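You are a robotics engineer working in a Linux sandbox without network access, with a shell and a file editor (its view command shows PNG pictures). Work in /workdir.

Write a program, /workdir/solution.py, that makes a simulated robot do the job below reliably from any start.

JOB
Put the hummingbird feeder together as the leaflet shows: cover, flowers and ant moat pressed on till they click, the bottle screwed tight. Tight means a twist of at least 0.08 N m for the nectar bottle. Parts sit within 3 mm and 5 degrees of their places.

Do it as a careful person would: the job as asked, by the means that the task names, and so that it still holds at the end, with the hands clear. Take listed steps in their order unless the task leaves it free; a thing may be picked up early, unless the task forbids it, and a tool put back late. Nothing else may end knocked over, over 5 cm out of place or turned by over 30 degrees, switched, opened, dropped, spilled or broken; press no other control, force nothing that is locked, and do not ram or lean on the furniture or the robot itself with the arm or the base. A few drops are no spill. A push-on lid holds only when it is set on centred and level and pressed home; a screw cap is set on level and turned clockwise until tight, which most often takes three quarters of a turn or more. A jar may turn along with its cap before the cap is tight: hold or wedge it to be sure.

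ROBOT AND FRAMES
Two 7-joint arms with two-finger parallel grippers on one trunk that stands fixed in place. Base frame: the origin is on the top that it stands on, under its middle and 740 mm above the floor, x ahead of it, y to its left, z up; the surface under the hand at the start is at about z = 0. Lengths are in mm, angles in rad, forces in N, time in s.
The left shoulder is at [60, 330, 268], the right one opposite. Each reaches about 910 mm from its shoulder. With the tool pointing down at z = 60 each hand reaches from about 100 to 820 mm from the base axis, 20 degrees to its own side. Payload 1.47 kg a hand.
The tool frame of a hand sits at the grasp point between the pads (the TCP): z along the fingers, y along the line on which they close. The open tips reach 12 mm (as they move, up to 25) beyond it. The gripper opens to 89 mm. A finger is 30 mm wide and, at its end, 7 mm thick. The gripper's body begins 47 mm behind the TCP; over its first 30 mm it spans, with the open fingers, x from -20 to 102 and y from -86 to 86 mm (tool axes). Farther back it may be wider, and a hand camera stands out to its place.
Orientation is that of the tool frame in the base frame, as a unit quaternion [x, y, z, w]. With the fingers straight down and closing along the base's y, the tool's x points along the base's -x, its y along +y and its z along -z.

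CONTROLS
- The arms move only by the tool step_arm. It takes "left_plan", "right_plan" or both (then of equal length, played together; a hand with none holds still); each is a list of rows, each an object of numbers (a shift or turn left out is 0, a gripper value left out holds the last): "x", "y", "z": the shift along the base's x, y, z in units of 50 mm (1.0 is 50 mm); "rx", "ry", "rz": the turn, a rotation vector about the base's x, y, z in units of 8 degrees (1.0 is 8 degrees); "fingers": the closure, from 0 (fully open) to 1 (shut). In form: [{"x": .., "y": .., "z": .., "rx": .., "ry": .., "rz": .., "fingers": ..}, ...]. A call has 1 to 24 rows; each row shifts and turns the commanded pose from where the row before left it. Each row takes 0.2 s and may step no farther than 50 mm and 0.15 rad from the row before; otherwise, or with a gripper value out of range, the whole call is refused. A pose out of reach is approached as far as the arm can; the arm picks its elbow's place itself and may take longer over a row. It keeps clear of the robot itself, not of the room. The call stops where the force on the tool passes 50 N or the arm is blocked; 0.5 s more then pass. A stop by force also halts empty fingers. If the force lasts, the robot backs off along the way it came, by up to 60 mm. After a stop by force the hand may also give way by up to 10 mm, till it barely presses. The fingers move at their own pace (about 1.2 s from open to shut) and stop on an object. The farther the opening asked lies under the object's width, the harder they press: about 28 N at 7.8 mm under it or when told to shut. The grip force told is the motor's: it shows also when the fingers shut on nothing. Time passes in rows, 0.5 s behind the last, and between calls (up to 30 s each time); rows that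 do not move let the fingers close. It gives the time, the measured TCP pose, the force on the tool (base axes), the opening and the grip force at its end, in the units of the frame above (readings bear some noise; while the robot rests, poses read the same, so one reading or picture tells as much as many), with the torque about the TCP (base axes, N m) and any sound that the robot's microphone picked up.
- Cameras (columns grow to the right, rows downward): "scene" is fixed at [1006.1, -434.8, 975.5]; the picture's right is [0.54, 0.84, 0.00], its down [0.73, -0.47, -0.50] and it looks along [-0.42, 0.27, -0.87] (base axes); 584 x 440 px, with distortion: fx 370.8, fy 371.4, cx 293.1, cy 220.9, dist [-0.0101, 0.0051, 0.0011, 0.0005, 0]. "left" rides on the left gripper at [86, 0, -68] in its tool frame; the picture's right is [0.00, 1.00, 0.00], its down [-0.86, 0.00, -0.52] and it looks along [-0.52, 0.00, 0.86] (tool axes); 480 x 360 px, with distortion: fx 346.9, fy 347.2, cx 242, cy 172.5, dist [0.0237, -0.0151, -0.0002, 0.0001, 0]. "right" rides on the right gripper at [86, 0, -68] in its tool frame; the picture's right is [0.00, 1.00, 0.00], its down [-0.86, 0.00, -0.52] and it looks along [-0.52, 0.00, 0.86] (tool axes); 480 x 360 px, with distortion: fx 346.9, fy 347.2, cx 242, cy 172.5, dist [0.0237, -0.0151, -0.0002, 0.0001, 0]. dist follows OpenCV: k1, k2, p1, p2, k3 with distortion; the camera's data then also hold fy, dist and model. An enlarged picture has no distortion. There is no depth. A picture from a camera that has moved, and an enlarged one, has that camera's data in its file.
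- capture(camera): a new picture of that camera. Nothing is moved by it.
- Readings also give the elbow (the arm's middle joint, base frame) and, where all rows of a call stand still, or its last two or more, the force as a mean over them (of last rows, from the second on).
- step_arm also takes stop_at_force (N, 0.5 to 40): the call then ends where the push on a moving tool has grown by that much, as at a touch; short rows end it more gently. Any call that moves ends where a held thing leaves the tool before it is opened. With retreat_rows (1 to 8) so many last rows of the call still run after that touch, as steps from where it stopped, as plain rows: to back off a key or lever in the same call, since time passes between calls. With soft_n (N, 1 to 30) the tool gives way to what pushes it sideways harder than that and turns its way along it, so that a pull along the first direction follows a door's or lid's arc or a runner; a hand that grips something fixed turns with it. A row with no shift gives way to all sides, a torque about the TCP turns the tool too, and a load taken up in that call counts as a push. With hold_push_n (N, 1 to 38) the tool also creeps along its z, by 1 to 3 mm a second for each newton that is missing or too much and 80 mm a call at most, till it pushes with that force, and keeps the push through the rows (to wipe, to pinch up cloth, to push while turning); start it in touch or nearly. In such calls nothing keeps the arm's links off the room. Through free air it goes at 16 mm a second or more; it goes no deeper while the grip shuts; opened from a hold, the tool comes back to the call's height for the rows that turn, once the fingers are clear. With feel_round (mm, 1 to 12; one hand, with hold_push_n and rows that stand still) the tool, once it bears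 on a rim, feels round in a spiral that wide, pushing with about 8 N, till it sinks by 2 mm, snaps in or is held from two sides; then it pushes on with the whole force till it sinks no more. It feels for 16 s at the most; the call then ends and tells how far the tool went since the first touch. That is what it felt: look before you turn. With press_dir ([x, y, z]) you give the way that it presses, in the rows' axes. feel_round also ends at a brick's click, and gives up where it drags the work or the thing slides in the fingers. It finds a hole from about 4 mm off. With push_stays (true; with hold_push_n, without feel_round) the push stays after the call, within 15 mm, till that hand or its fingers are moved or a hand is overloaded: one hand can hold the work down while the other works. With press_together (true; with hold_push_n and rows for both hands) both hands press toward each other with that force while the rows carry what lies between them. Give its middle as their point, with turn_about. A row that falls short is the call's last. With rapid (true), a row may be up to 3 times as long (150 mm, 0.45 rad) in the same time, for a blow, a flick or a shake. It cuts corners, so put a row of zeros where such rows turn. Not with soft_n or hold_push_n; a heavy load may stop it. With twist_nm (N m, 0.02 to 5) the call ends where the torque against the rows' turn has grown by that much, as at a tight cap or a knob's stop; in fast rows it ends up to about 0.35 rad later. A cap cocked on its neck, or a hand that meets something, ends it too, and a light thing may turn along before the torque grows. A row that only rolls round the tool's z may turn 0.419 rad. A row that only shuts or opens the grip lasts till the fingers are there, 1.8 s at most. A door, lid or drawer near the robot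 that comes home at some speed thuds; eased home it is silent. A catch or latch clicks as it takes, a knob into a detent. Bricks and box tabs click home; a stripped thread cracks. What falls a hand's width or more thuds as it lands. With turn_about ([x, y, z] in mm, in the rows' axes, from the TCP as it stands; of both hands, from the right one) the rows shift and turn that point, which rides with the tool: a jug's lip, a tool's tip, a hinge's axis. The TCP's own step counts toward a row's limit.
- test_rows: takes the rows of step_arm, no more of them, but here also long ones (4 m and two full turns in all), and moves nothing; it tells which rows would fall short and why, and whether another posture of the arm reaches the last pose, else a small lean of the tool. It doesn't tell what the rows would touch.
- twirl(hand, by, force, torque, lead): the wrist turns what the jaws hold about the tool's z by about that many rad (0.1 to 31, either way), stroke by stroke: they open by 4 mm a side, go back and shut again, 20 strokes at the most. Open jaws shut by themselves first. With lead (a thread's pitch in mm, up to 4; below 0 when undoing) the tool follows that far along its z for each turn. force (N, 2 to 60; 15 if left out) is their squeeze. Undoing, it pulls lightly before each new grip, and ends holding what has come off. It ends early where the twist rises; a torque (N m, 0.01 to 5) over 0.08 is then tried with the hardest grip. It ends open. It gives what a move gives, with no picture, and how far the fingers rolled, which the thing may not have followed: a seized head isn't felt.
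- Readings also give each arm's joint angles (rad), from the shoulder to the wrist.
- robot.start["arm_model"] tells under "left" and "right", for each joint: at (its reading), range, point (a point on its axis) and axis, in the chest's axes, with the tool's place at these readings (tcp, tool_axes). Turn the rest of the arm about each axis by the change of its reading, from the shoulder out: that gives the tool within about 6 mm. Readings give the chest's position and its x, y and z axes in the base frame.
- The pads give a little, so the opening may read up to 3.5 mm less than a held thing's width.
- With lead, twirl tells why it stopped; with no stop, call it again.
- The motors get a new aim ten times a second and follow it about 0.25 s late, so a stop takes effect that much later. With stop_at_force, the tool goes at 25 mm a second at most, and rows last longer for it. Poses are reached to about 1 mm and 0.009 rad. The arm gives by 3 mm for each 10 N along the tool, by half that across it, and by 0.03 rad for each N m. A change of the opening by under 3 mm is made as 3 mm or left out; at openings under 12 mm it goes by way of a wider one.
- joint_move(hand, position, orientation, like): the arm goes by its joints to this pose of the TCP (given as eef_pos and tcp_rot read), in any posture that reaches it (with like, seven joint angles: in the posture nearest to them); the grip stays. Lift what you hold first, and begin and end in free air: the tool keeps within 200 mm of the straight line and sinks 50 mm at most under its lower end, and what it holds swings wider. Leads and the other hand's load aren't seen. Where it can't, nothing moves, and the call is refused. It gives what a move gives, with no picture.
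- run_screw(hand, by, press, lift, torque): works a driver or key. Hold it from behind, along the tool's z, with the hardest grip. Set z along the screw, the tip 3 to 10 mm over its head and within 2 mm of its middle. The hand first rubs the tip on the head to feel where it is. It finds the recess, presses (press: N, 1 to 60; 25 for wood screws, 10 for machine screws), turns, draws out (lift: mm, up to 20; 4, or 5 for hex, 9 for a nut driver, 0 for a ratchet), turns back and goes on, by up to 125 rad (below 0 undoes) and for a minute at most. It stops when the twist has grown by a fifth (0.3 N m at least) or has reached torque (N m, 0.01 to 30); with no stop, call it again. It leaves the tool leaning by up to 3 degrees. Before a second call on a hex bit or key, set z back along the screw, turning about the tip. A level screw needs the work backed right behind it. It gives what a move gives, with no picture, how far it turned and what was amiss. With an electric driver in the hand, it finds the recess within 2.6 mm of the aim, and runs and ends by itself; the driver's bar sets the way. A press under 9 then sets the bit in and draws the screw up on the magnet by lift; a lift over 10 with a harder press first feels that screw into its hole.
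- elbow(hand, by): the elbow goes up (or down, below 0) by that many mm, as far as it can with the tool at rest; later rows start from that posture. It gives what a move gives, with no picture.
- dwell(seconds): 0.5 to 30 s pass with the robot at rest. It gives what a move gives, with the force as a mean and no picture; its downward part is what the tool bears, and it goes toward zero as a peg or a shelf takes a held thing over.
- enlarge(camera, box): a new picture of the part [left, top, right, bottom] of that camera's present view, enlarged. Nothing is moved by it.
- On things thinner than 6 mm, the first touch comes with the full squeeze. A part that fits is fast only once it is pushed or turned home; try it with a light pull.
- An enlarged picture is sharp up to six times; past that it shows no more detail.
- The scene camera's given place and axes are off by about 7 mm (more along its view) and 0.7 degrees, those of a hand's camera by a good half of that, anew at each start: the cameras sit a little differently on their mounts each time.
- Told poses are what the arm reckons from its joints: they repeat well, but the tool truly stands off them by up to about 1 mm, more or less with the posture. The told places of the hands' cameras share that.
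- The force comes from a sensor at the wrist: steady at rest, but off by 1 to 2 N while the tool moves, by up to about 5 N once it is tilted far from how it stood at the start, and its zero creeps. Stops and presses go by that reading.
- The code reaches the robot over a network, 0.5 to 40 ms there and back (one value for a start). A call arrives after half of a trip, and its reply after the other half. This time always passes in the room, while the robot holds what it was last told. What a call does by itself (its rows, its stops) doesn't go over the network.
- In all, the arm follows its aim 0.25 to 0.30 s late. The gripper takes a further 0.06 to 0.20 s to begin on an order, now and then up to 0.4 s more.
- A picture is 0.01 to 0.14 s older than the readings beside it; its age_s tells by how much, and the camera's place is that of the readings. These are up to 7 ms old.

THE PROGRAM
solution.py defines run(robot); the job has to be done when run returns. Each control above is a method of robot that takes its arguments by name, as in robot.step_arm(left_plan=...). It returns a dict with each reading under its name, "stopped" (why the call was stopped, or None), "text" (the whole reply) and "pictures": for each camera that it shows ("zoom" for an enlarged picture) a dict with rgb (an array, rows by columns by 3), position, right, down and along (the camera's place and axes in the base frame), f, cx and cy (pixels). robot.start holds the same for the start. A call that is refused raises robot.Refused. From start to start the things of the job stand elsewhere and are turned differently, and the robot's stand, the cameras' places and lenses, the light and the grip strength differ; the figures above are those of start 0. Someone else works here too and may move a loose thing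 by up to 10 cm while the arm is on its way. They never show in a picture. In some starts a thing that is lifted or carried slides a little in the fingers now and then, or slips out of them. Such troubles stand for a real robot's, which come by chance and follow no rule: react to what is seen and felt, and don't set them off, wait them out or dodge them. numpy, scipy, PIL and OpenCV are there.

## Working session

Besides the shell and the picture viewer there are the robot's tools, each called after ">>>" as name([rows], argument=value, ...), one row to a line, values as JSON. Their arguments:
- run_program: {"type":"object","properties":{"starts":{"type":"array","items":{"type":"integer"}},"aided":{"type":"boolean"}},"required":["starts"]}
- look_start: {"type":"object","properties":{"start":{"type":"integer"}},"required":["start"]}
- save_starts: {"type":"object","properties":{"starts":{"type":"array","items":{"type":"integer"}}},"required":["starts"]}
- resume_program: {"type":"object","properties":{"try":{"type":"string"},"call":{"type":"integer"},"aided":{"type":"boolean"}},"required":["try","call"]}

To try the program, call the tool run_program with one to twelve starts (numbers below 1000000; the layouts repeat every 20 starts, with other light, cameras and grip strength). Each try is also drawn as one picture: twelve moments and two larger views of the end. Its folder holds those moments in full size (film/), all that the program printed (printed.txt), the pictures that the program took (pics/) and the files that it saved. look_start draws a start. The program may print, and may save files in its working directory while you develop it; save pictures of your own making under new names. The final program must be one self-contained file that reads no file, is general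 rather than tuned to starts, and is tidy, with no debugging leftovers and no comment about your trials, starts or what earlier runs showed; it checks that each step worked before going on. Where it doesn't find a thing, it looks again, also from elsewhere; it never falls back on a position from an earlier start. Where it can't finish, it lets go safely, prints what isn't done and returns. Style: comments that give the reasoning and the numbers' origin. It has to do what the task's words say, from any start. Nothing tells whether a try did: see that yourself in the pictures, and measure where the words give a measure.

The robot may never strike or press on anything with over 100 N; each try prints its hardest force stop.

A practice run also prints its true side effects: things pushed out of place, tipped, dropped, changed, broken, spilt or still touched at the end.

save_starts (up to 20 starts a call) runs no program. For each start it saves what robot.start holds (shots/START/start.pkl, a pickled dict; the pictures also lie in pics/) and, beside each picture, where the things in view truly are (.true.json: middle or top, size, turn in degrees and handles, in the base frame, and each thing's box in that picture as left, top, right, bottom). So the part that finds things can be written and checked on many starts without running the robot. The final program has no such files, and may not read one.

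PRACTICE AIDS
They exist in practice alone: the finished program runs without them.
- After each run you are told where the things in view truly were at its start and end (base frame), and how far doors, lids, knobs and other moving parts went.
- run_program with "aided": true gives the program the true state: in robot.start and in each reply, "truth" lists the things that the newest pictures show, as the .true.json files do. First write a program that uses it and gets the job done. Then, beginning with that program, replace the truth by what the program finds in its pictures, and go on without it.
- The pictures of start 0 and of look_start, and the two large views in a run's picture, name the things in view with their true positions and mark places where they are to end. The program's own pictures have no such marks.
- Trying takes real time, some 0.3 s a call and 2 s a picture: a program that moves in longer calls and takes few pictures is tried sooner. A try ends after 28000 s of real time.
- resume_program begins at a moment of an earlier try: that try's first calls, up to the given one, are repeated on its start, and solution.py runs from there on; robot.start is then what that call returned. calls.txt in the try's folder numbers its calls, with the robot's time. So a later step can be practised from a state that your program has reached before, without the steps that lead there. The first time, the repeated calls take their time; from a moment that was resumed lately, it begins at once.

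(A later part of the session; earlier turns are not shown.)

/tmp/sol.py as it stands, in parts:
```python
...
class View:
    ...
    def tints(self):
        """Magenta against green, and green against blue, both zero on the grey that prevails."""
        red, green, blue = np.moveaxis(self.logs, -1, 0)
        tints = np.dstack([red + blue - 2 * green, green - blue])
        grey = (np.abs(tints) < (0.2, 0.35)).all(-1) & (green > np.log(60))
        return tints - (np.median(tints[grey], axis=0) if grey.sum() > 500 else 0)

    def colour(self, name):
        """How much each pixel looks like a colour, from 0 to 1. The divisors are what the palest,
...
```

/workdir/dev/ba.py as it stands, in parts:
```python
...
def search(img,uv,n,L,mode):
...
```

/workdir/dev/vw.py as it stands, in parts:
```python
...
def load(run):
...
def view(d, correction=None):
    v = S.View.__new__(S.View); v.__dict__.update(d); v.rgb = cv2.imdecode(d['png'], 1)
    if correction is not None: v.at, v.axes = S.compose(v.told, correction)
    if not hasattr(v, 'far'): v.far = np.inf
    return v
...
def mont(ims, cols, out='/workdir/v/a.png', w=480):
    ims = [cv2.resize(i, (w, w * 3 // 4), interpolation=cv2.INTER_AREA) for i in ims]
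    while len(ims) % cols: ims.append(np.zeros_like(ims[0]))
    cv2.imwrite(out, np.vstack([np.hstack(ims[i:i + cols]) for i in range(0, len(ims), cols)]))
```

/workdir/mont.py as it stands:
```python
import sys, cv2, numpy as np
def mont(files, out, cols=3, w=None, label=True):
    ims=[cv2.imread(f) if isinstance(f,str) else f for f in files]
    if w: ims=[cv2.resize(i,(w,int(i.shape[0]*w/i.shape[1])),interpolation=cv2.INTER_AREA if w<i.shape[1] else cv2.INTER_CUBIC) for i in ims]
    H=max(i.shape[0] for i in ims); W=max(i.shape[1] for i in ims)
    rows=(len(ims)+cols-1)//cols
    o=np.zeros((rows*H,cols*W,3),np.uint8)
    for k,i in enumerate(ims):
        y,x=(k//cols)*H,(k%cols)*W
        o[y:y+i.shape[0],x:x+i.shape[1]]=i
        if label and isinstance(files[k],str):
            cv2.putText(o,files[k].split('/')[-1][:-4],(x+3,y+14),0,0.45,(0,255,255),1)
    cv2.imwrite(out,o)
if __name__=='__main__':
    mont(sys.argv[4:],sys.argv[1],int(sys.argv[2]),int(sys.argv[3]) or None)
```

```bash
cd /workdir/dev; cat > c3.py <<'EOF'
from vw import *
V,F=load('016_start4')
print(V[61]['truth'][:3])
v=view(V[61]); 
for n,(x,y) in dict(petal=(200,160),petal2=(250,180),top=(205,140),side=(235,155),wood=(100,250),wood2=(400,290),woodedge=(350,180),table=(60,90),socket=(165,262)).items():
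    print(n,v.rgb[y,x],v.tints[y,x],v.colour('yellow')[y,x],v.colour('wood')[y,x])
ims=[]
for run,i in (('4',61),('4',64),('4',66),('4',50),('1',36),('7',39),('5',51),('0',39)):
    v=view(load('016_start'+run)[0][i]); m,y=np.moveaxis(v.tints,-1,0)
    g=lambda a:cv2.cvtColor(np.clip(a*255,0,255).astype('u1'),8)
    ims+=[v.rgb[:,:,::-1].copy(),g(-m/0.5+0.2),g(y/1+0.2),g(v.colour('yellow'))]
mont(ims,8,w=240)
EOF
python3 c3.py
```

```text
[{'name': 'feeder basin', 'centre': [363.0, 187.0, 20.0], 'size': [132.0, 132.0, 40.0], 'yaw': -100.0, 'tilt': 0, 'foot_top_z': [0.0, 40.0]}, {'name': 'perch ring', 'centre': [364.0, 187.0, 28.0], 'size': [183.0, 183.0, 19.0], 'yaw': 142.0, 'tilt': 0, 'foot_top_z': [18.0, 37.0]}, {'name': 'feeder cover', 'centre': [363.0, 187.0, 45.0], 'size': [129.0, 129.0, 30.0], 'yaw': -67.0, 'tilt': 0, 'foot_top_z': [30.0, 60.0]}]
petal [237 232 208] [-0.05  0.16] 0.0 0.5197299
petal2 [226 213 175] [-0.1   0.23] 0.002318273 0.88117564
top [236 231 207] [-0.05  0.15] 0.0 0.49891123
side [232 219 178] [-0.12  0.25] 0.03796662 0.91590214
wood [206 194 168] [-0.05  0.18] 0.0 0.7153063
wood2 [194 182 159] [-0.04  0.17] 0.0 0.7001683
woodedge [161 147 115] [-0.11  0.26] 0.011997008 1.0
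table [181 194 204] [ 0.01 -0.  ] 0.0 0.0
socket [188 168 129] [-0.11  0.29] 0.0144574875 1.0
```

View /workdir/v/a.png

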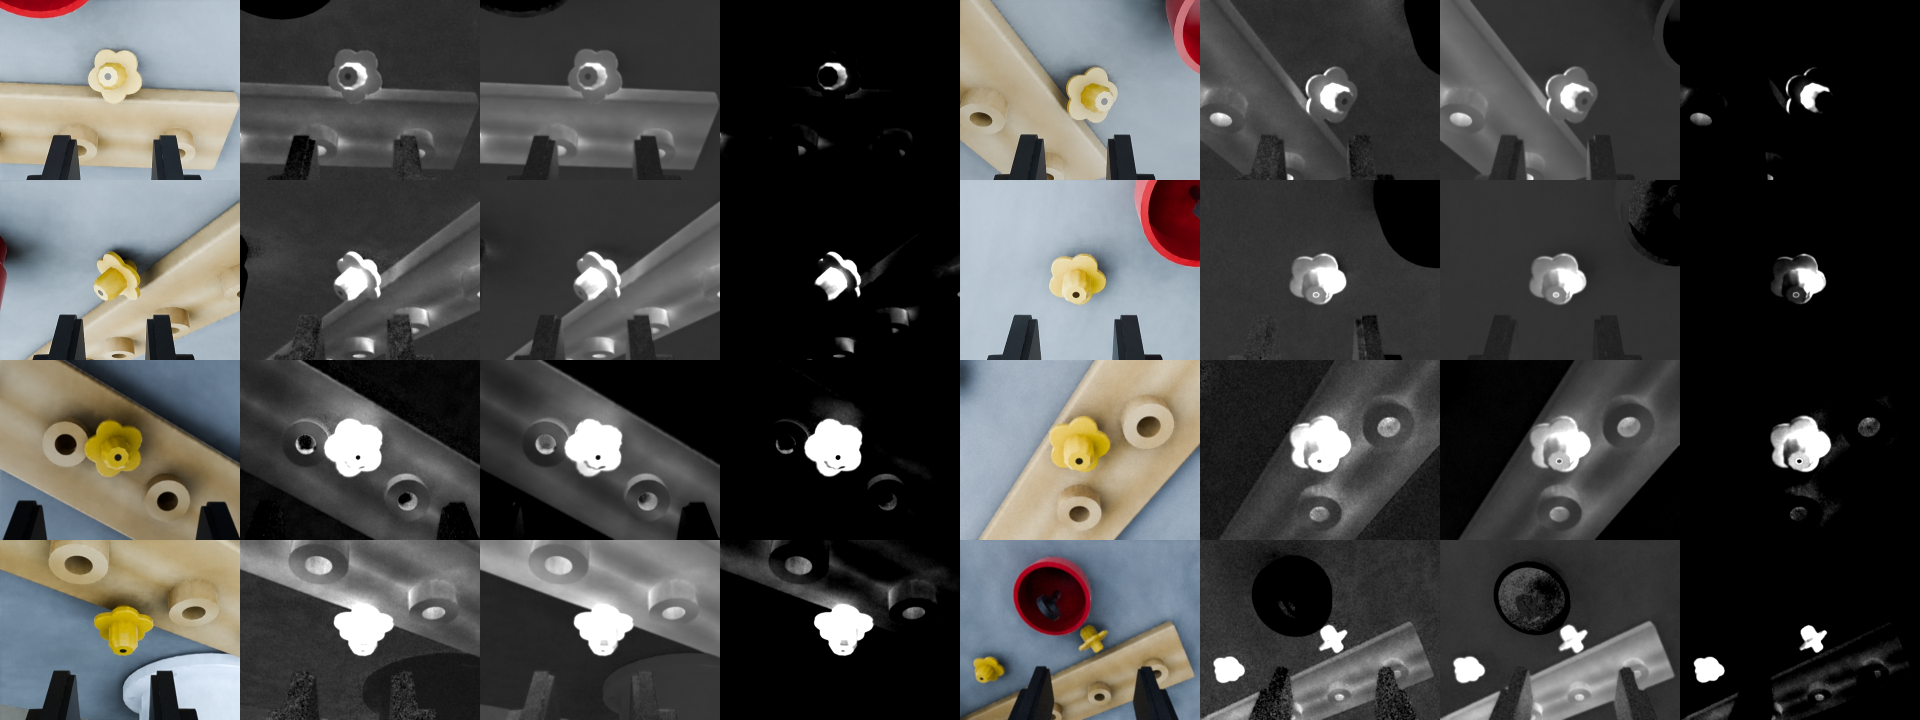

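```bash
cd /workdir/dev; cat > c4.py <<'EOF'
from vw import *
import sys
for run in sys.argv[1:]:
    V,F=load(run); last={}; print('==',run)
    for i,d in V.items():
        for t in d['truth']:
            c=np.array(t['centre']); n=t['name']
            if n in last and np.linalg.norm(c-last[n][0])>15 and t['foot_top_z'][0]<32 and last[n][1]['foot_top_z'][0]<32 and abs(c[2]-last[n][0][2])<13:
                print('  %.0f..%.0f'%(last[n][2],d['t']),n,last[n][0],'->',c,'%.0f mm'%np.linalg.norm(c-last[n][0]),'tilt',last[n][1]['tilt'],t['tilt'],d['where'])
            last[n]=(c,t,d['t'])
EOF
python3 c4.py 016_start{0,1,2,3,4,5,6,7} | cut -c1-170 | head -70
```

```text
== 016_start0
  7..7 plastic flower [ -26. -193.   13.] -> [145. -29.  13.] 237 mm tilt 0 0 enlarge<calibrate<survey
  7..7 plastic flower [145. -29.  13.] -> [255. -51.  11.] 112 mm tilt 0 124 enlarge<calibrate<survey
  7..7 plastic flower [255. -51.  11.] -> [ -26. -193.   13.] 315 mm tilt 124 0 enlarge<calibrate<survey
  7..7 plastic flower [ -26. -193.   13.] -> [145. -29.  13.] 237 mm tilt 0 0 enlarge<calibrate<survey
  7..7 plastic flower [145. -29.  13.] -> [255. -51.  11.] 112 mm tilt 0 124 enlarge<calibrate<survey
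  7..7 plastic flower [255. -51.  11.] -> [ -26. -193.   13.] 315 mm tilt 124 0 capture<survey<take_stock
  7..7 plastic flower [ -26. -193.   13.] -> [145. -29.  13.] 237 mm tilt 0 0 capture<survey<take_stock
  7..7 plastic flower [145. -29.  13.] -> [255. -51.  11.] 112 mm tilt 0 124 capture<survey<take_stock
  7..9 plastic flower [255. -51.  11.] -> [ -26. -193.   13.] 315 mm tilt 124 0 capture<survey<take_stock
  9..9 plastic flower [ -26. -193.   13.] -> [145. -29.  13.] 237 mm tilt 0 0 capture<survey<take_stock
  9..9 plastic flower [145. -29.  13.] -> [255. -51.  11.] 112 mm tilt 0 124 capture<survey<take_stock
  9..11 plastic flower [255. -51.  11.] -> [ -26. -193.   13.] 315 mm tilt 124 0 capture<survey<take_stock
  11..11 plastic flower [ -26. -193.   13.] -> [145. -29.  13.] 237 mm tilt 0 0 capture<survey<take_stock
  11..11 plastic flower [145. -29.  13.] -> [255. -51.  11.] 112 mm tilt 0 124 capture<survey<take_stock
  11..13 plastic flower [255. -51.  11.] -> [ -26. -193.   13.] 315 mm tilt 124 0 capture<survey<take_stock
  13..13 plastic flower [ -26. -193.   13.] -> [145. -29.  13.] 237 mm tilt 0 0 capture<survey<take_stock
  13..13 plastic flower [145. -29.  13.] -> [255. -51.  11.] 112 mm tilt 0 124 capture<survey<take_stock
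  13..16 plastic flower [255. -51.  11.] -> [ -26. -193.   13.] 315 mm tilt 124 0 capture<survey<take_stock
  16..16 plastic flower [ -26. -193.   13.] -> [145. -29.  13.] 237 mm tilt 0 0 capture<survey<take_stock
  16..16 plastic flower [145. -29.  13.] -> [ 273. -170.   13.] 190 mm tilt 0 0 capture<survey<take_stock
  16..16 plastic flower [ 273. -170.   13.] -> [255. -51.  11.] 120 mm tilt 0 124 capture<survey<take_stock
  16..17 plastic flower [255. -51.  11.] -> [ -26. -193.   13.] 315 mm tilt 124 0 capture<survey<take_stock
  17..17 plastic flower [ -26. -193.   13.] -> [145. -29.  13.] 237 mm tilt 0 0 capture<survey<take_stock
  17..17 plastic flower [145. -29.  13.] -> [ 273. -170.   13.] 190 mm tilt 0 0 capture<survey<take_stock
  17..17 plastic flower [ 273. -170.   13.] -> [255. -51.  11.] 120 mm tilt 0 124 capture<survey<take_stock
  17..20 plastic flower [255. -51.  11.] -> [ -26. -193.   13.] 315 mm tilt 124 0 capture<survey<take_stock
  20..20 plastic flower [ -26. -193.   13.] -> [145. -29.  13.] 237 mm tilt 0 0 capture<survey<take_stock
  20..20 plastic flower [145. -29.  13.] -> [ 273. -170.   13.] 190 mm tilt 0 0 capture<survey<take_stock
  20..20 plastic flower [ 273. -170.   13.] -> [255. -51.  11.] 120 mm tilt 0 124 capture<survey<take_stock
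  20..21 plastic flower [255. -51.  11.] -> [ -26. -193.   13.] 315 mm tilt 124 0 capture<survey<take_stock
  21..21 plastic flower [ -26. -193.   13.] -> [145. -29.  13.] 237 mm tilt 0 0 capture<survey<take_stock
  21..21 plastic flower [145. -29.  13.] -> [ 273. -170.   13.] 190 mm tilt 0 0 capture<survey<take_stock
  21..21 plastic flower [ 273. -170.   13.] -> [255. -51.  11.] 120 mm tilt 0 124 capture<survey<take_stock
  21..24 plastic flower [255. -51.  11.] -> [ -26. -193.   13.] 315 mm tilt 124 0 enlarge<calibrate<survey
  24..24 plastic flower [ -26. -193.   13.] -> [145. -29.  13.] 237 mm tilt 0 0 enlarge<calibrate<survey
  24..24 plastic flower [145. -29.  13.] -> [ 273. -170.   13.] 190 mm tilt 0 0 enlarge<calibrate<survey
  24..24 plastic flower [ 273. -170.   13.] -> [255. -51.  11.] 120 mm tilt 0 124 enlarge<calibrate<survey
  24..24 plastic flower [255. -51.  11.] -> [ -26. -193.   13.] 315 mm tilt 124 0 enlarge<calibrate<survey
  24..24 plastic flower [ -26. -193.   13.] -> [145. -29.  13.] 237 mm tilt 0 0 enlarge<calibrate<survey
  24..24 plastic flower [145. -29.  13.] -> [ 273. -170.   13.] 190 mm tilt 0 0 enlarge<calibrate<survey
  24..24 plastic flower [ 273. -170.   13.] -> [255. -51.  11.] 120 mm tilt 0 124 enlarge<calibrate<survey
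  24..24 plastic flower [255. -51.  11.] -> [ -26. -193.   13.] 315 mm tilt 124 0 capture<survey<take_stock
  24..24 plastic flower [ -26. -193.   13.] -> [145. -29.  13.] 237 mm tilt 0 0 capture<survey<take_stock
  24..24 plastic flower [145. -29.  13.] -> [ 273. -170.   13.] 190 mm tilt 0 0 capture<survey<take_stock
  24..24 plastic flower [ 273. -170.   13.] -> [255. -51.  11.] 120 mm tilt 0 124 capture<survey<take_stock
  24..26 plastic flower [255. -51.  11.] -> [ -26. -193.   13.] 315 mm tilt 124 0 capture<survey<take_stock
  26..26 plastic flower [ -26. -193.   13.] -> [145. -29.  13.] 237 mm tilt 0 0 capture<survey<take_stock
  26..26 plastic flower [145. -29.  13.] -> [ 273. -170.   13.] 190 mm tilt 0 0 capture<survey<take_stock
  26..26 plastic flower [ 273. -170.   13.] -> [255. -51.  11.] 120 mm tilt 0 124 capture<survey<take_stock
  26..29 plastic flower [255. -51.  11.] -> [ -26. -193.   13.] 315 mm tilt 124 0 capture<survey<take_stock
  29..29 plastic flower [ -26. -193.   13.] -> [145. -29.  13.] 237 mm tilt 0 0 capture<survey<take_stock
  29..29 plastic flower [145. -29.  13.] -> [ 273. -170.   13.] 190 mm tilt 0 0 capture<survey<take_stock
  29..29 plastic flower [ 273. -170.   13.] -> [255. -51.  11.] 120 mm tilt 0 124 capture<survey<take_stock
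  29..30 plastic flower [255. -51.  11.] -> [ -26. -193.   13.] 315 mm tilt 124 0 capture<survey<take_stock
  30..30 plastic flower [ -26. -193.   13.] -> [145. -29.  13.] 237 mm tilt 0 0 capture<survey<take_stock
  30..30 plastic flower [145. -29.  13.] -> [ 273. -170.   13.] 190 mm tilt 0 0 capture<survey<take_stock
  30..30 plastic flower [ 273. -170.   13.] -> [255. -51.  11.] 120 mm tilt 0 124 capture<survey<take_stock
  30..33 plastic flower [255. -51.  11.] -> [ -26. -193.   13.] 315 mm tilt 124 0 capture<survey<take_stock
  33..33 plastic flower [ -26. -193.   13.] -> [145. -29.  13.] 237 mm tilt 0 0 capture<survey<take_stock
  33..33 plastic flower [145. -29.  13.] -> [ 273. -170.   13.] 190 mm tilt 0 0 capture<survey<take_stock
  33..33 plastic flower [ 273. -170.   13.] -> [255. -51.  11.] 120 mm tilt 0 124 capture<survey<take_stock
  33..34 plastic flower [255. -51.  11.] -> [ -26. -193.   13.] 315 mm tilt 124 0 capture<survey<take_stock
  34..34 plastic flower [ -26. -193.   13.] -> [145. -29.  13.] 237 mm tilt 0 0 capture<survey<take_stock
  34..34 plastic flower [145. -29.  13.] -> [ 273. -170.   13.] 190 mm tilt 0 0 capture<survey<take_stock
  34..34 plastic flower [ 273. -170.   13.] -> [255. -51.  11.] 120 mm tilt 0 124 capture<survey<take_stock
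  34..36 plastic flower [255. -51.  11.] -> [ -26. -193.   13.] 315 mm tilt 124 0 capture<survey<take_stock
  36..36 plastic flower [ -26. -193.   13.] -> [145. -29.  13.] 237 mm tilt 0 0 capture<survey<take_stock
  36..36 plastic flower [145. -29.  13.] -> [ 273. -170.   13.] 190 mm tilt 0 0 capture<survey<take_stock
  36..36 plastic flower [ 273. -170.   13.] -> [255. -51.  11.] 120 mm tilt 0 124 capture<survey<take_stockTraceback (most recent call last):
  File "/workdir/dev/c4.py", line 9, in <module>
    print('  %.0f..%.0f'%(last[n][2],d['t']),n,last[n][0],'->',c,'%.0f mm'%np.linalg.norm(c-last[n][0]),'tilt',last[n][1]['tilt'],t['tilt'],d['where'])
    ~~~~~^^^^^^^^^^^^^^^^^^^^^^^^^^^^^^^^^^^^^^^^^^^^^^^^^^^^^^^^^^^^^^^^^^^^^^^^^^^^^^^^^^^^^^^^^^^^^^^^^^^^^^^^^^^^^^^^^^^^^^^^^^^^^^^^^^^^^^^^^^^^^^
BrokenPipeError: [Errno 32] Broken pipe
```

```bash
cd /workdir; for k in 0 1 2 3 4 5 6 7; do echo "== $k"; grep "SEE confirm\|SEE track\|slipped\|left the tool" runs/016_start$k/log.txt | python3 -c "
import sys,re
for l in sys.stdin:
    m=re.search(r'err \[([^\]]*)\]',l)
    if (m and max(abs(float(x)) for x in m.group(1).split()[:2])>20) or not m: print(l[:170].rstrip())
"; done; grep -v "  #" runs/016_start3/log.txt | grep -v leaflet | cut -c1-150 | sed -n 14,32p; cat runs/016_start5/printed.txt | tail -5
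```

```text
== 0
509.1 SEE confirm bottle v100 [  38.8 -188.1   27.2] tilt 90.3 low 0.0 share 0.05 err [86.8  4.9  0.2] tilt 90 LOW
712.5   #515 push<press<tamp r [468.1 -47.3 212.8] tilt 0 F [ 0.1 -0.5  0. ] Tz 0.0 w 44.1 q7 0.07 1.5 STOP stopped in row 2 (right hand): the held thing left the tool; t
== 1
 51.9 SEE confirm ring v23 [ 680.7 -143.2    9. ] tilt 0.0 low -0.2 share 0.07 err [-55.3  45.8  -1. ] tilt 0 LOW
562.3 SEE track cover v188 [ 452.4 -147.2   45. ] tilt 0.0 low 30.0 share 0.13 err [ 36.4 -22.2 -33. ] tilt 1 LOW
646.7 SEE confirm flower v213 [ 340.8 -153.9   11.4] tilt 127.2 low -0.0 share 0.07 err [ 16.8 -37.9 -46.6] tilt 0 LOW
== 2
137.3 SEE confirm basin v61 [ 299.9 -222.9   19.2] tilt 0.0 low -0.0 share 0.39 err [  65.9 -501.9   -0.8] tilt 0 LOW
== 3
 89.9 SEE track basin v33 [ 368.4 -224.9   19.2] tilt 0.0 low 0.0 share 0.08 err [107.4  62.1  -0.8] tilt 0 LOW
== 4
204.5 SEE confirm flower v62 [187.1 476.   24.6] tilt 48.1 low 12.0 share 0.01 err [-72.9  38.   12.6] tilt 41 LOW
241.5 SEE track cover v72 [367.8 184.6  45. ] tilt 0.0 low 30.0 share 0.16 err [-83.2  15.6 -33. ] tilt 1 LOW
410.3 SEE confirm flower v140 [323.4  84.9  11.4] tilt 123.3 low -0.0 share 0.07 err [  4.4  32.9 -46.6] tilt 0 LOW
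424.1 SEE confirm flower v145 [320.   17.7  12.7] tilt 49.6 low -0.0 share 0.08 err [  1.  -34.3 -45.3] tilt 0 LOW
480.4 SEE confirm flower v170 [322.8  22.   12.4] tilt 44.0 low -0.0 share 0.09 err [-29.2  -8.  -45.6] tilt 0 LOW
495.4 SEE confirm flower v176 [321.3 -33.1  12.4] tilt 0.0 low 0.0 share 0.23 err [-32.7  -1.1 -45.6] tilt 0 LOW
506.0 SEE confirm flower v179 [301.7  -6.   11.5] tilt 124.0 low 0.0 share 0.08 err [ -0.3 -39.  -46.5] tilt 0 LOW
775.7 SEE confirm flower v294 [341.3  77.2  12.3] tilt 0.0 low -0.0 share 0.09 err [ 20.3  12.2 -45.7] tilt 0 LOW
== 5
452.9   #413 leg<reach<survey r [368.3 -66.3 167.9] tilt 16 F [-0.3  0.2  1.6] Tz -0.02 w 50.5 q7 -1.18  STOP stopped (right hand): the held thing left the tool; the comm
452.9 PRINT the bottle: the right arm was stopped: stopped (right hand): the held thing left the tool; the commanded pose is now the measured one
== 6
113.2   #102 leg<reach<carry l [336.7   3.3 113.5] tilt 22 F [ 5.9  6.6 -0.1] Tz 0.02 w 0.0 q7 -1.07  STOP stopped (left hand): the held thing left the tool; the commande
113.2 PRINT the cover: the left arm was stopped: stopped (left hand): the held thing left the tool; the commanded pose is now the measured one
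363.2   #307 push<press<tamp l [354.3 236.3 212. ] tilt 0 F [0.4 0.  0.1] Tz -0.02 w 44.0 q7 0.95 1.5 STOP stopped in row 2 (left hand): the held thing left the tool; the
== 7
 31.5 BOARD [ 108.1 -112.4   27.5] 0 ['0.53', '0.43']
 39.0 SEE identify basin v25 [379.2 -46.   19.3] tilt 0.0 low 0.1 share 0.96 err [ 2.2 -1.  -0.7] tilt 0 
 39.0 PLAN basin ('right', 'grip 0', array([ 370., -225.,    0.]), 0.0, False) cpu 0.1
 42.3 SEE confirm basin v26 [379.  -46.1  19.3] tilt 0.0 low 0.1 share 0.93 err [ 2.  -1.1 -0.7] tilt 0 
 51.1 HAND basin v27 d [0.4 0.2 0.3] [ 0.  -0.1  0.2] shares ['0.93', '0.90'] err [ 1.2 -0.6 -0.9] tilt 0
 59.0 SEE identify basin v28 [ 369.3 -223.4   19.3] tilt 0.0 low 0.1 share 0.96 err [ 0.3  1.6 -0.7] tilt 0 
 64.5 SEE identify ring v29 [613.6   8.9   9.1] tilt 0.0 low -0.0 share 0.73 err [-0.4 -1.1 -0.9] tilt 0 
 64.5 PLAN ring ('right', 'grip 0', array([ 369.3, -223.4,   18.4]), 0.0, True) cpu 0.1
 70.4 SEE confirm ring v30 [613.7   9.    9. ] tilt 0.0 low -0.1 share 0.75 err [-0.3 -1.  -1. ] tilt 0 
 79.2 HAND ring v31 d [ 3.  -0.5 -0.2] [-0.3 -1.8  0.2] shares ['0.89', '1.00'] err [0.8 0.8 4.4] tilt 4
 89.9 HAND ring v32 d [0. 0. 0.] [0. 0. 0.] shares ['0.11', '0.20'] err [ -8.3 -14.7  22.7] tilt 34
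 89.9 SEE track basin v33 [ 368.4 -224.9   19.2] tilt 0.0 low 0.0 share 0.08 err [107.4  62.1  -0.8] tilt 0 LOW
 97.7 SEE identify basin v34 [ 333.  -260.7   19.2] tilt 0.0 low -0.0 share 0.05 err [74.  28.3 -0.8] tilt 0 LOW
 99.6 SPOT basin [ 255.3 -289.4   19.2] v35
103.0 SEE identify basin v36 [ 259.1 -289.2   19.3] tilt 0.0 low 0.1 share 0.89 err [ 0.1 -0.2 -0.7] tilt 0 
103.0 SEE identify flower v37 [ 193.3 -201.6   12.3] tilt 0.0 low -0.0 share 0.99 err [ 0.3  0.4 -0.7] tilt 0 
106.3 REFUSED joint_move leg<reach<carry it found no way there; nothing moved
109.7 HAND ring v38 d [-2.7 -0.5 -2.5] [-0.5  7.  -0.2] shares ['0.23', '0.64'] err [ 1.2 -6.7  2.4] tilt 24
113.3 HAND ring v39 d [ 0.1 -0.2 -0.1] [-0.  -0.1 -0.1] shares ['0.72', '0.70'] err [ 0.2 -2.  -6.3] tilt 10
453 the bottle: the right arm was stopped: stopped (right hand): the held thing left the tool; the commanded pose is now the measured one
465 the bottle: the bottle is no longer as it was
510 the bottle: the bottle is nowhere to be seen
553 the bottle: the bottle is nowhere to be seen
557 Not done: the bottle, the ant moat
```

```bash
cd /workdir; awk '$1>=70 && $1<=135' runs/016_start3/log.txt | cut -c1-175; echo; awk '$1>=440 && $1<=453' runs/016_start5/log.txt | cut -c1-175;  echo; awk '$1>=104 && $1<=135' runs/016_start6/log.txt | cut -c1-175
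```

```text
 70.4   #68 leg<reach<pick r [659.  -64.9  86.7] tilt 0 F [0.3 0.  0.1] Tz 0.0 w 18.9 q7 -0.12   
 70.4 SEE confirm ring v30 [613.7   9.    9. ] tilt 0.0 low -0.1 share 0.75 err [-0.3 -1.  -1. ] tilt 0 
 71.2   #70 line<pick<bring r [661.1 -63.2  76.8] tilt 0 F [ 0.4  0.4 -0.2] Tz 0.0 w 18.9 q7 -0.15   
 73.6   #71 feel<pick<bring r [660.5 -63.6  31.3] tilt 0 F [0.1 0.2 0.1] Tz 0.0 w 18.9 q7 -0.15   
 75.0   #72 fingers<pick<bring r [660.3 -63.8  31.4] tilt 0 F [ 0.   0.3 -0.2] Tz 0.0 w 7.0 q7 -0.15   
 76.1   #73 feel<lift<pick r [660.7 -63.7  42. ] tilt 0 F [ 0.4 -0.2 -0.5] Tz -0.01 w 7.0 q7 -0.15   
 78.2   #74 feel<lift<pick r [660.1 -23.5  40.9] tilt 0 F [-0.3  0.  -0.7] Tz 0.03 w 7.0 q7 -0.10   
 79.2   #75 line<lift<pick r [659.8 -24.3  86.7] tilt 0 F [-0.2 -0.3 -0.8] Tz 0.01 w 7.0 q7 -0.10   
 79.2 HAND ring v31 d [ 3.  -0.5 -0.2] [-0.3 -1.8  0.2] shares ['0.89', '1.00'] err [0.8 0.8 4.4] tilt 4
 84.3   #77 leg<reach<carry r [658.5 -21.3 147.7] tilt 4 F [ 0.8 -0.4 -1.4] Tz -0.02 w 8.3 q7 -0.17   
 87.3   #78 leg<reach<carry r [216.   28.4 587.7] tilt 35 F [ 2.1 -0.4 -0.7] Tz 0.18 w 10.2 q7 -0.50   
 89.9   #79 leg<reach<carry r [ 456.6 -226.3   94.5] tilt 2 F [ 0.3  0.  -0.6] Tz -0.01 w 8.3 q7 -1.37   
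 89.9 HAND ring v32 d [0. 0. 0.] [0. 0. 0.] shares ['0.11', '0.20'] err [ -8.3 -14.7  22.7] tilt 34
 89.9 SEE track basin v33 [ 368.4 -224.9   19.2] tilt 0.0 low 0.0 share 0.08 err [107.4  62.1  -0.8] tilt 0 LOW
 93.3   #82 leg<reach<park r [ 249.6 -420.6  558.3] tilt 0 F [ 0.2  0.  -0.1] Tz 0.0 w 8.3 q7 -1.50   
 97.7   #83 leg<reach<aim l [ 368.5 -256.3  154.5] tilt 1 F [ 0.  -0.1  0.1] Tz 0.0 w 89.0 q7 0.48   
 97.7 SEE identify basin v34 [ 333.  -260.7   19.2] tilt 0.0 low -0.0 share 0.05 err [74.  28.3 -0.8] tilt 0 LOW
 99.6   #85 leg<reach<aim l [ 368.9 -265.7  295.4] tilt 16 F [-0.1  0.1  0.2] Tz 0.0 w 89.0 q7 0.56   
 99.6 SPOT basin [ 255.3 -289.4   19.2] v35
 99.6 leaflet [[701.0, 105.0, 0.0], [394.0, 451.0, 0.0], [202.0, 281.0, 207.0], [508.0, -65.0, 207.0]] tall 608
103.0   #87 leg<reach<aim l [ 257.2 -289.2  157.8] tilt 15 F [-0.1  0.1  0.1] Tz 0.0 w 89.0 q7 2.01   
103.0 SEE identify basin v36 [ 259.1 -289.2   19.3] tilt 0.0 low 0.1 share 0.89 err [ 0.1 -0.2 -0.7] tilt 0 
103.0 SEE identify flower v37 [ 193.3 -201.6   12.3] tilt 0.0 low -0.0 share 0.99 err [ 0.3  0.4 -0.7] tilt 0 
106.3   #90 leg<reach<park l [249.  421.3 557.7] tilt 0 F [0.4 0.  0.2] Tz 0.0 w 89.0 q7 1.50   
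106.3 REFUSED joint_move leg<reach<carry it found no way there; nothing moved
108.0   #91 leg<leg<reach r [ 402.3 -363.3  333.9] tilt 1 F [-0.3 -0.2 -0.1] Tz 0.01 w 8.0 q7 -1.63   
109.7   #92 leg<leg<reach r [ 341.4 -259.3   94.4] tilt 2 F [ 0.2  0.6 -0.2] Tz 0.01 w 7.0 q7 -1.77   
109.7 HAND ring v38 d [-2.7 -0.5 -2.5] [-0.5  7.  -0.2] shares ['0.23', '0.64'] err [ 1.2 -6.7  2.4] tilt 24
110.8   #94 line<insert<bring r [ 339.7 -253.9   78.8] tilt 6 F [-0.3  0.7  1. ] Tz -0.02 w 6.7 q7 -1.57   
111.5   #95 line<insert<bring r [ 339.9 -254.1   71.6] tilt 5 F [-0.3  0.3  1.3] Tz -0.03 w 6.7 q7 -1.55   
112.5   #96 feel<insert<bring r [ 339.9 -254.7   69.6] tilt 5 F [-0.1  0.4 -0.4] Tz 0.0 w 6.7 q7 -1.56  STOP stopped in row 1 (right hand): the force on the tool changed by as
113.3   #97 line<insert<bring r [ 338.5 -254.1   91.5] tilt 5 F [-0.1  0.  -0.5] Tz 0.01 w 6.7 q7 -1.59   
113.3 HAND ring v39 d [ 0.1 -0.2 -0.1] [-0.  -0.1 -0.1] shares ['0.72', '0.70'] err [ 0.2 -2.  -6.3] tilt 10
113.3 SEE track basin v40 [ 267.6 -292.8   19.4] tilt 0.1 low 0.2 share 0.81 err [ 0.6  1.2 -0.6] tilt 0 
114.2   #100 line<insert<bring r [ 349.  -257.8   78.2] tilt 5 F [-0.5 -0.1 -0.6] Tz 0.02 w 6.7 q7 -1.59   
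115.0   #101 line<insert<bring r [ 348.4 -257.6   72.1] tilt 6 F [0.5 0.5 2.4] Tz 0.04 w 6.7 q7 -1.57   
116.6   #102 feel<insert<bring r [ 349.4 -257.9   44.8] tilt 5 F [ 1.  -0.1  2.4] Tz 0.09 w 6.7 q7 -1.55   
117.8   #103 fingers<release<lay_ring r [ 347.8 -257.8   43.7] tilt 5 F [-0.4 -0.1  0. ] Tz 0.01 w 18.9 q7 -1.54   
118.7   #104 line<release<lay_ring r [ 349.3 -253.   100.3] tilt 5 F [0.  0.2 0. ] Tz 0.0 w 18.9 q7 -1.60   
122.5   #105 leg<reach<aim r [ 267.5 -287.5  193.9] tilt 16 F [ 0.5  0.2 -0.4] Tz 0.03 w 18.9 q7 0.96   
122.5 SEE identify ring v41 [ 265.2 -286.8   27.4] tilt 0.0 low 18.3 share 0.98 err [ 1.2  1.2 -0.6] tilt 0 
127.6   #107 leg<reach<aim r [214.8  28.3 587.3] tilt 35 F [ 2.3 -0.3 -0.6] Tz 0.19 w 18.9 q7 -0.49   
130.4   #108 leg<reach<aim r [ 674.6 -144.7  222.4] tilt 13 F [ 0.4 -0.2  0. ] Tz 0.01 w 18.9 q7 -2.19   
130.4 SEE identify cover v42 [ 810.5 -221.6   14.9] tilt 0.0 low -0.1 share 0.99 err [-0.5  1.4 -0.1] tilt 0 
130.4 PLAN cover ('right', 'grip 1', array([ 267.6, -292.8,   30. ]), 0.0, True) cpu 0.2
132.2   #110 fingers<pick<bring r [ 674.3 -144.4  222.4] tilt 13 F [ 0.3 -0.1 -0.1] Tz 0.01 w 49.9 q7 -2.19   
133.5   #111 leg<reach<pick r [ 787.9 -214.8   93.2] tilt 23 F [ 1.1 -0.4 -0.3] Tz 0.02 w 49.9 q7 -2.47   
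133.5 SEE confirm cover v43 [ 810.6 -222.1   14.9] tilt 0.0 low -0.1 share 0.97 err [-0.4  0.9 -0.1] tilt 0 
134.5   #113 line<pick<bring r [ 792.8 -217.4   84.6] tilt 23 F [ 0.9 -0.3 -0.3] Tz 0.01 w 49.9 q7 -2.47   

440.5   #401 leg<reach<survey r [ 410.  -306.   483.2] tilt 7 F [-0.6 -0.2 -0.3] Tz -0.01 w 49.9 q7 1.41   
441.8   #403 line<survey<locate r [ 349.9 -305.8  483.8] tilt 7 F [-0.5  0.3  0.2] Tz -0.01 w 49.9 q7 1.33   
441.8 SPOT bottle None v152
441.8 leaflet [[584.0, 420.0, 0.0], [491.0, -5.0, 0.0], [648.0, -40.0, 280.0], [741.0, 385.0, 280.0]] tall 292
441.8 PRINT the bottle: the bottle is nowhere to be seen
444.6   #405 leg<reach<aim r [387.1 -93.  277. ] tilt 1 F [-0.2 -0.2  0.5] Tz 0.01 w 49.9 q7 1.57   
444.6 SPOT bottle None v153
444.6 leaflet [[584.0, 420.0, 0.0], [491.0, -5.0, 0.0], [648.0, -40.0, 280.0], [741.0, 385.0, 280.0]] tall 292
447.0   #407 leg<reach<aim r [429.4  62.5 277.6] tilt 1 F [-0.3 -0.6  0.3] Tz 0.0 w 49.9 q7 0.30   
447.0 SPOT bottle None v154
447.0 leaflet [[584.0, 420.0, 0.0], [491.0, -5.0, 0.0], [648.0, -40.0, 280.0], [741.0, 385.0, 280.0]] tall 292
449.4   #409 leg<reach<aim r [273.1 104.  277.2] tilt 1 F [-0.4 -0.3 -0.2] Tz 0.0 w 49.9 q7 -1.00   
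449.4 SPOT bottle [364.2 -64.6  27. ] v155
449.4 leaflet [[584.0, 420.0, 0.0], [491.0, -5.0, 0.0], [648.0, -40.0, 280.0], [741.0, 385.0, 280.0]] tall 292
451.7   #411 leg<reach<aim r [368.3 -66.7 172.9] tilt 17 F [ 1.1  0.9 10.8] Tz 0.04 w 51.9 q7 -1.20   
451.7 SEE identify bottle v156 [357.8 -30.   27.2] tilt 89.3 low -0.0 share 0.29 err [ -7.2 -16.  -17.8] tilt 118 LOW
452.9   #413 leg<reach<survey r [368.3 -66.3 167.9] tilt 16 F [-0.3  0.2  1.6] Tz -0.02 w 50.5 q7 -1.18  STOP stopped (right hand): the held thing left the tool; the commanded
452.9 PRINT the bottle: the right arm was stopped: stopped (right hand): the held thing left the tool; the commanded pose is now the measured one

104.4   #94 fingers<pick<bring l [ 210.3 -194.4  150.6] tilt 1 F [-0.1  0.   0. ] Tz -0.01 w 49.6 q7 -0.79   
105.9   #95 leg<reach<pick l [ 193.  -171.1   93.9] tilt 23 F [-0.8 -0.2 -0.1] Tz 0.0 w 49.6 q7 -1.16   
105.9 SEE confirm cover v36 [ 170.7 -178.7   13.5] tilt 0.4 low -2.0 share 0.84 err [ 0.7  0.3 -1.5] tilt 0 
106.8   #97 line<pick<bring l [ 188.8 -170.4   82.3] tilt 22 F [-0.8 -0.1 -0.2] Tz 0.0 w 49.6 q7 -1.16   
109.1   #98 feel<pick<bring l [ 171.8 -177.8   42. ] tilt 23 F [-1.2  0.  -0.2] Tz 0.01 w 49.6 q7 -1.13   
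110.5   #99 fingers<pick<bring l [ 171.8 -177.8   42.2] tilt 23 F [-1.   0.   0.4] Tz 0.0 w 38.8 q7 -1.13   
111.5   #100 line<lift<pick l [ 172.8 -177.8   96.3] tilt 23 F [-0.6  0.1 -1. ] Tz 0.0 w 38.8 q7 -1.20   
111.5 HAND cover v37 d [ 0.  -0.1  0.1] [ 0.   0.2 -0.3] shares ['0.99', '0.99'] err [ 0.5  0.5 -1.3] tilt 0
113.2   #102 leg<reach<carry l [336.7   3.3 113.5] tilt 22 F [ 5.9  6.6 -0.1] Tz 0.02 w 0.0 q7 -1.07  STOP stopped (left hand): the held thing left the tool; the commanded pos
113.2 PRINT the cover: the left arm was stopped: stopped (left hand): the held thing left the tool; the commanded pose is now the measured one
115.4   #103 fingers<release<recover l [336.9   2.8 113.3] tilt 22 F [-1.   0.1 -0.1] Tz 0.02 w 50.0 q7 -1.07   
116.4   #104 line<release<recover l [341.9   7.9 165.8] tilt 23 F [-1.5  0.4 -0.3] Tz 0.03 w 50.0 q7 -1.10   
118.1   #105 leg<reach<aim l [351.1  29.9 151.1] tilt 1 F [-0.2 -0.2 -0.1] Tz -0.01 w 50.0 q7 -1.87   
118.1 SEE identify cover v38 [307.5 -38.5  15. ] tilt 0.0 low 0.0 share 0.19 err [20.5 25.5  0. ] tilt 0 LOW
119.9   #107 leg<reach<aim l [392.9 101.2 277.5] tilt 1 F [ 0.1 -0.2 -0.1] Tz 0.0 w 50.0 q7 -1.67   
119.9 SPOT cover [293.5 -56.   15. ] v39
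119.9 leaflet [[550.0, 37.0, 0.0], [515.0, 482.0, 0.0], [675.0, 494.0, 277.0], [710.0, 50.0, 277.0]] tall 292
123.8   #109 leg<reach<aim l [277.1 -84.4 150.7] tilt 1 F [ 0.1 -0.1 -0.1] Tz -0.01 w 50.0 q7 1.01   
123.8 SEE identify cover v40 [286.9 -64.5  15. ] tilt 0.0 low -0.0 share 0.89 err [-0.1 -0.5 -0. ] tilt 0 
123.8 PLAN cover ('left', 'grip 0', array([341.9, 238.6,  30. ]), 0.0, True) cpu 0.1
125.0   #111 fingers<pick<bring l [277.4 -84.3 150.8] tilt 1 F [-0.2 -0.4  0. ] Tz 0.0 w 50.0 q7 1.01   
126.3   #112 leg<reach<pick l [287.1 -63.5  93.2] tilt 0 F [0.1 0.  0.2] Tz 0.0 w 50.0 q7 1.46   
126.3 SEE confirm cover v41 [287.  -64.5  14.9] tilt 0.0 low -0.1 share 0.86 err [-0.  -0.5 -0.1] tilt 0 
127.2   #114 line<pick<bring l [287.3 -65.4  85.1] tilt 0 F [-0.3  0.1 -0.4] Tz 0.0 w 50.0 q7 1.46   
129.6   #115 feel<pick<bring l [285.9 -63.9  38.1] tilt 0 F [ 0.1  0.1 -0.1] Tz 0.0 w 50.0 q7 1.45   
131.6   #116 fingers<pick<bring l [286.3 -64.1  38.5] tilt 0 F [-0.3  0.1  1. ] Tz -0.01 w 38.8 q7 1.45   
132.6   #117 line<lift<pick l [285.5 -64.   93.7] tilt 0 F [-0.1 -0.1 -0.9] Tz 0.0 w 38.8 q7 1.45   
132.6 HAND cover v42 d [-0.5 -0.1  0.2] [-0.1 -0.1  0.1] shares ['0.98', '0.98'] err [ 0.3  0.2 -0.6] tilt 0
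134.3   #119 leg<reach<carry l [341.2 238.8 102.7] tilt 0 F [ 0.   0.1 -0.7] Tz 0.0 w 38.8 q7 1.25   
134.3 HAND cover v43 d [ 0.2 -0.1 -0.1] [-0.  -0.   0.1] shares ['0.89', '0.89'] err [ 0.5 -0.2 -0.2] tilt 0
134.3 SEE track ring v44 [343.7 239.5  27.2] tilt 0.0 low 18.0 share 1.00 err [-0.3  0.5 -0.8] tilt 0 
```

```bash
cd /workdir/runs/016_start3/ov; python3 /workdir/mont.py /workdir/v/a.png 3 480 031* 032* 033* 038* 039* 040*
```

```text
(no output)
```

View /workdir/v/a.png

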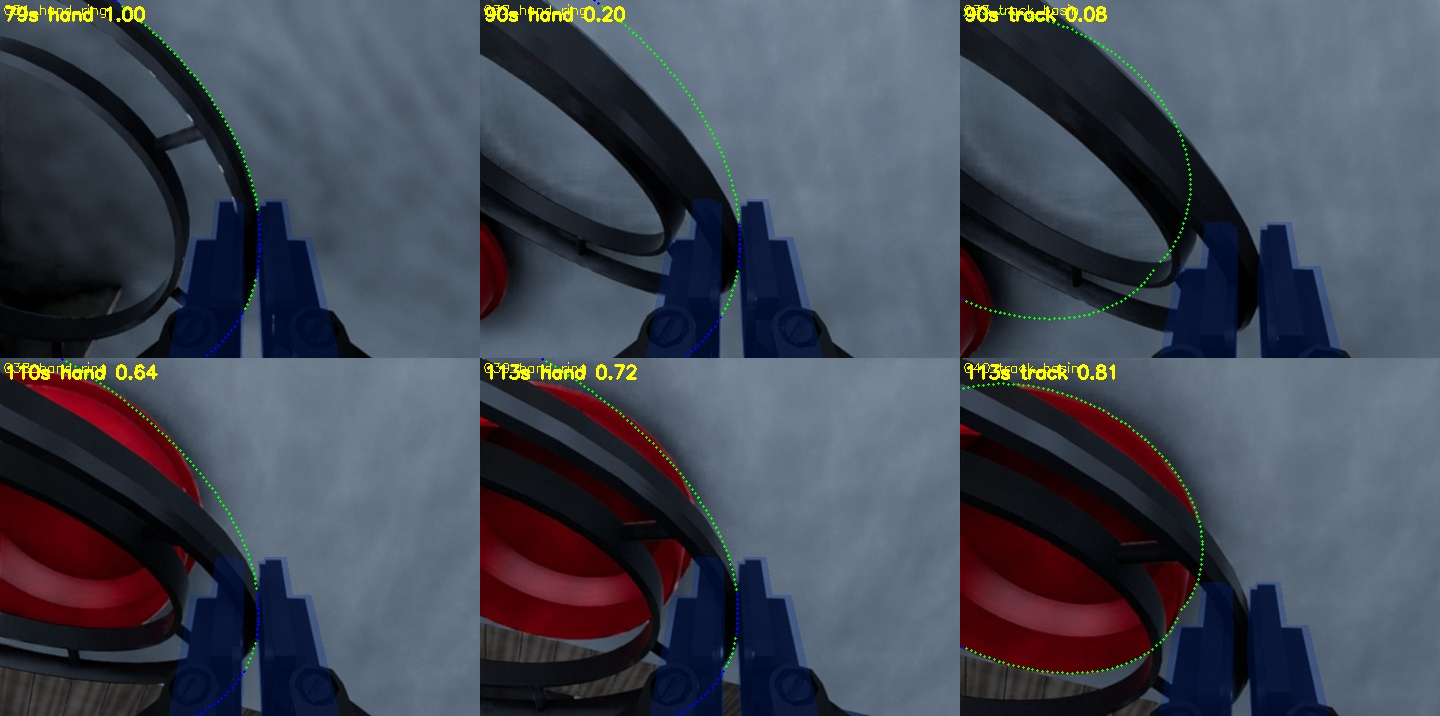

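```bash
cd /workdir; ls runs/016_start3/film shots/3/pics; python3 mont.py v/a.png 3 584 shots/3/pics/000_scene.png $(ls runs/016_start3/film/* | sed -n 2,6p)
```

```text
runs/016_start3/film:
00_0s.png
01_24s.png
02_46s.png
03_69s.png
04_90s.png
05_117s.png
06_144s.png
07_180s.png
08_215s.png
09_275s.png
10_325s.png
11_409s.png

shots/3/pics:
000_left.json
000_left.png
000_left.true.json
000_right.json
000_right.png
000_right.true.json
000_scene.json
000_scene.png
000_scene.true.json
```

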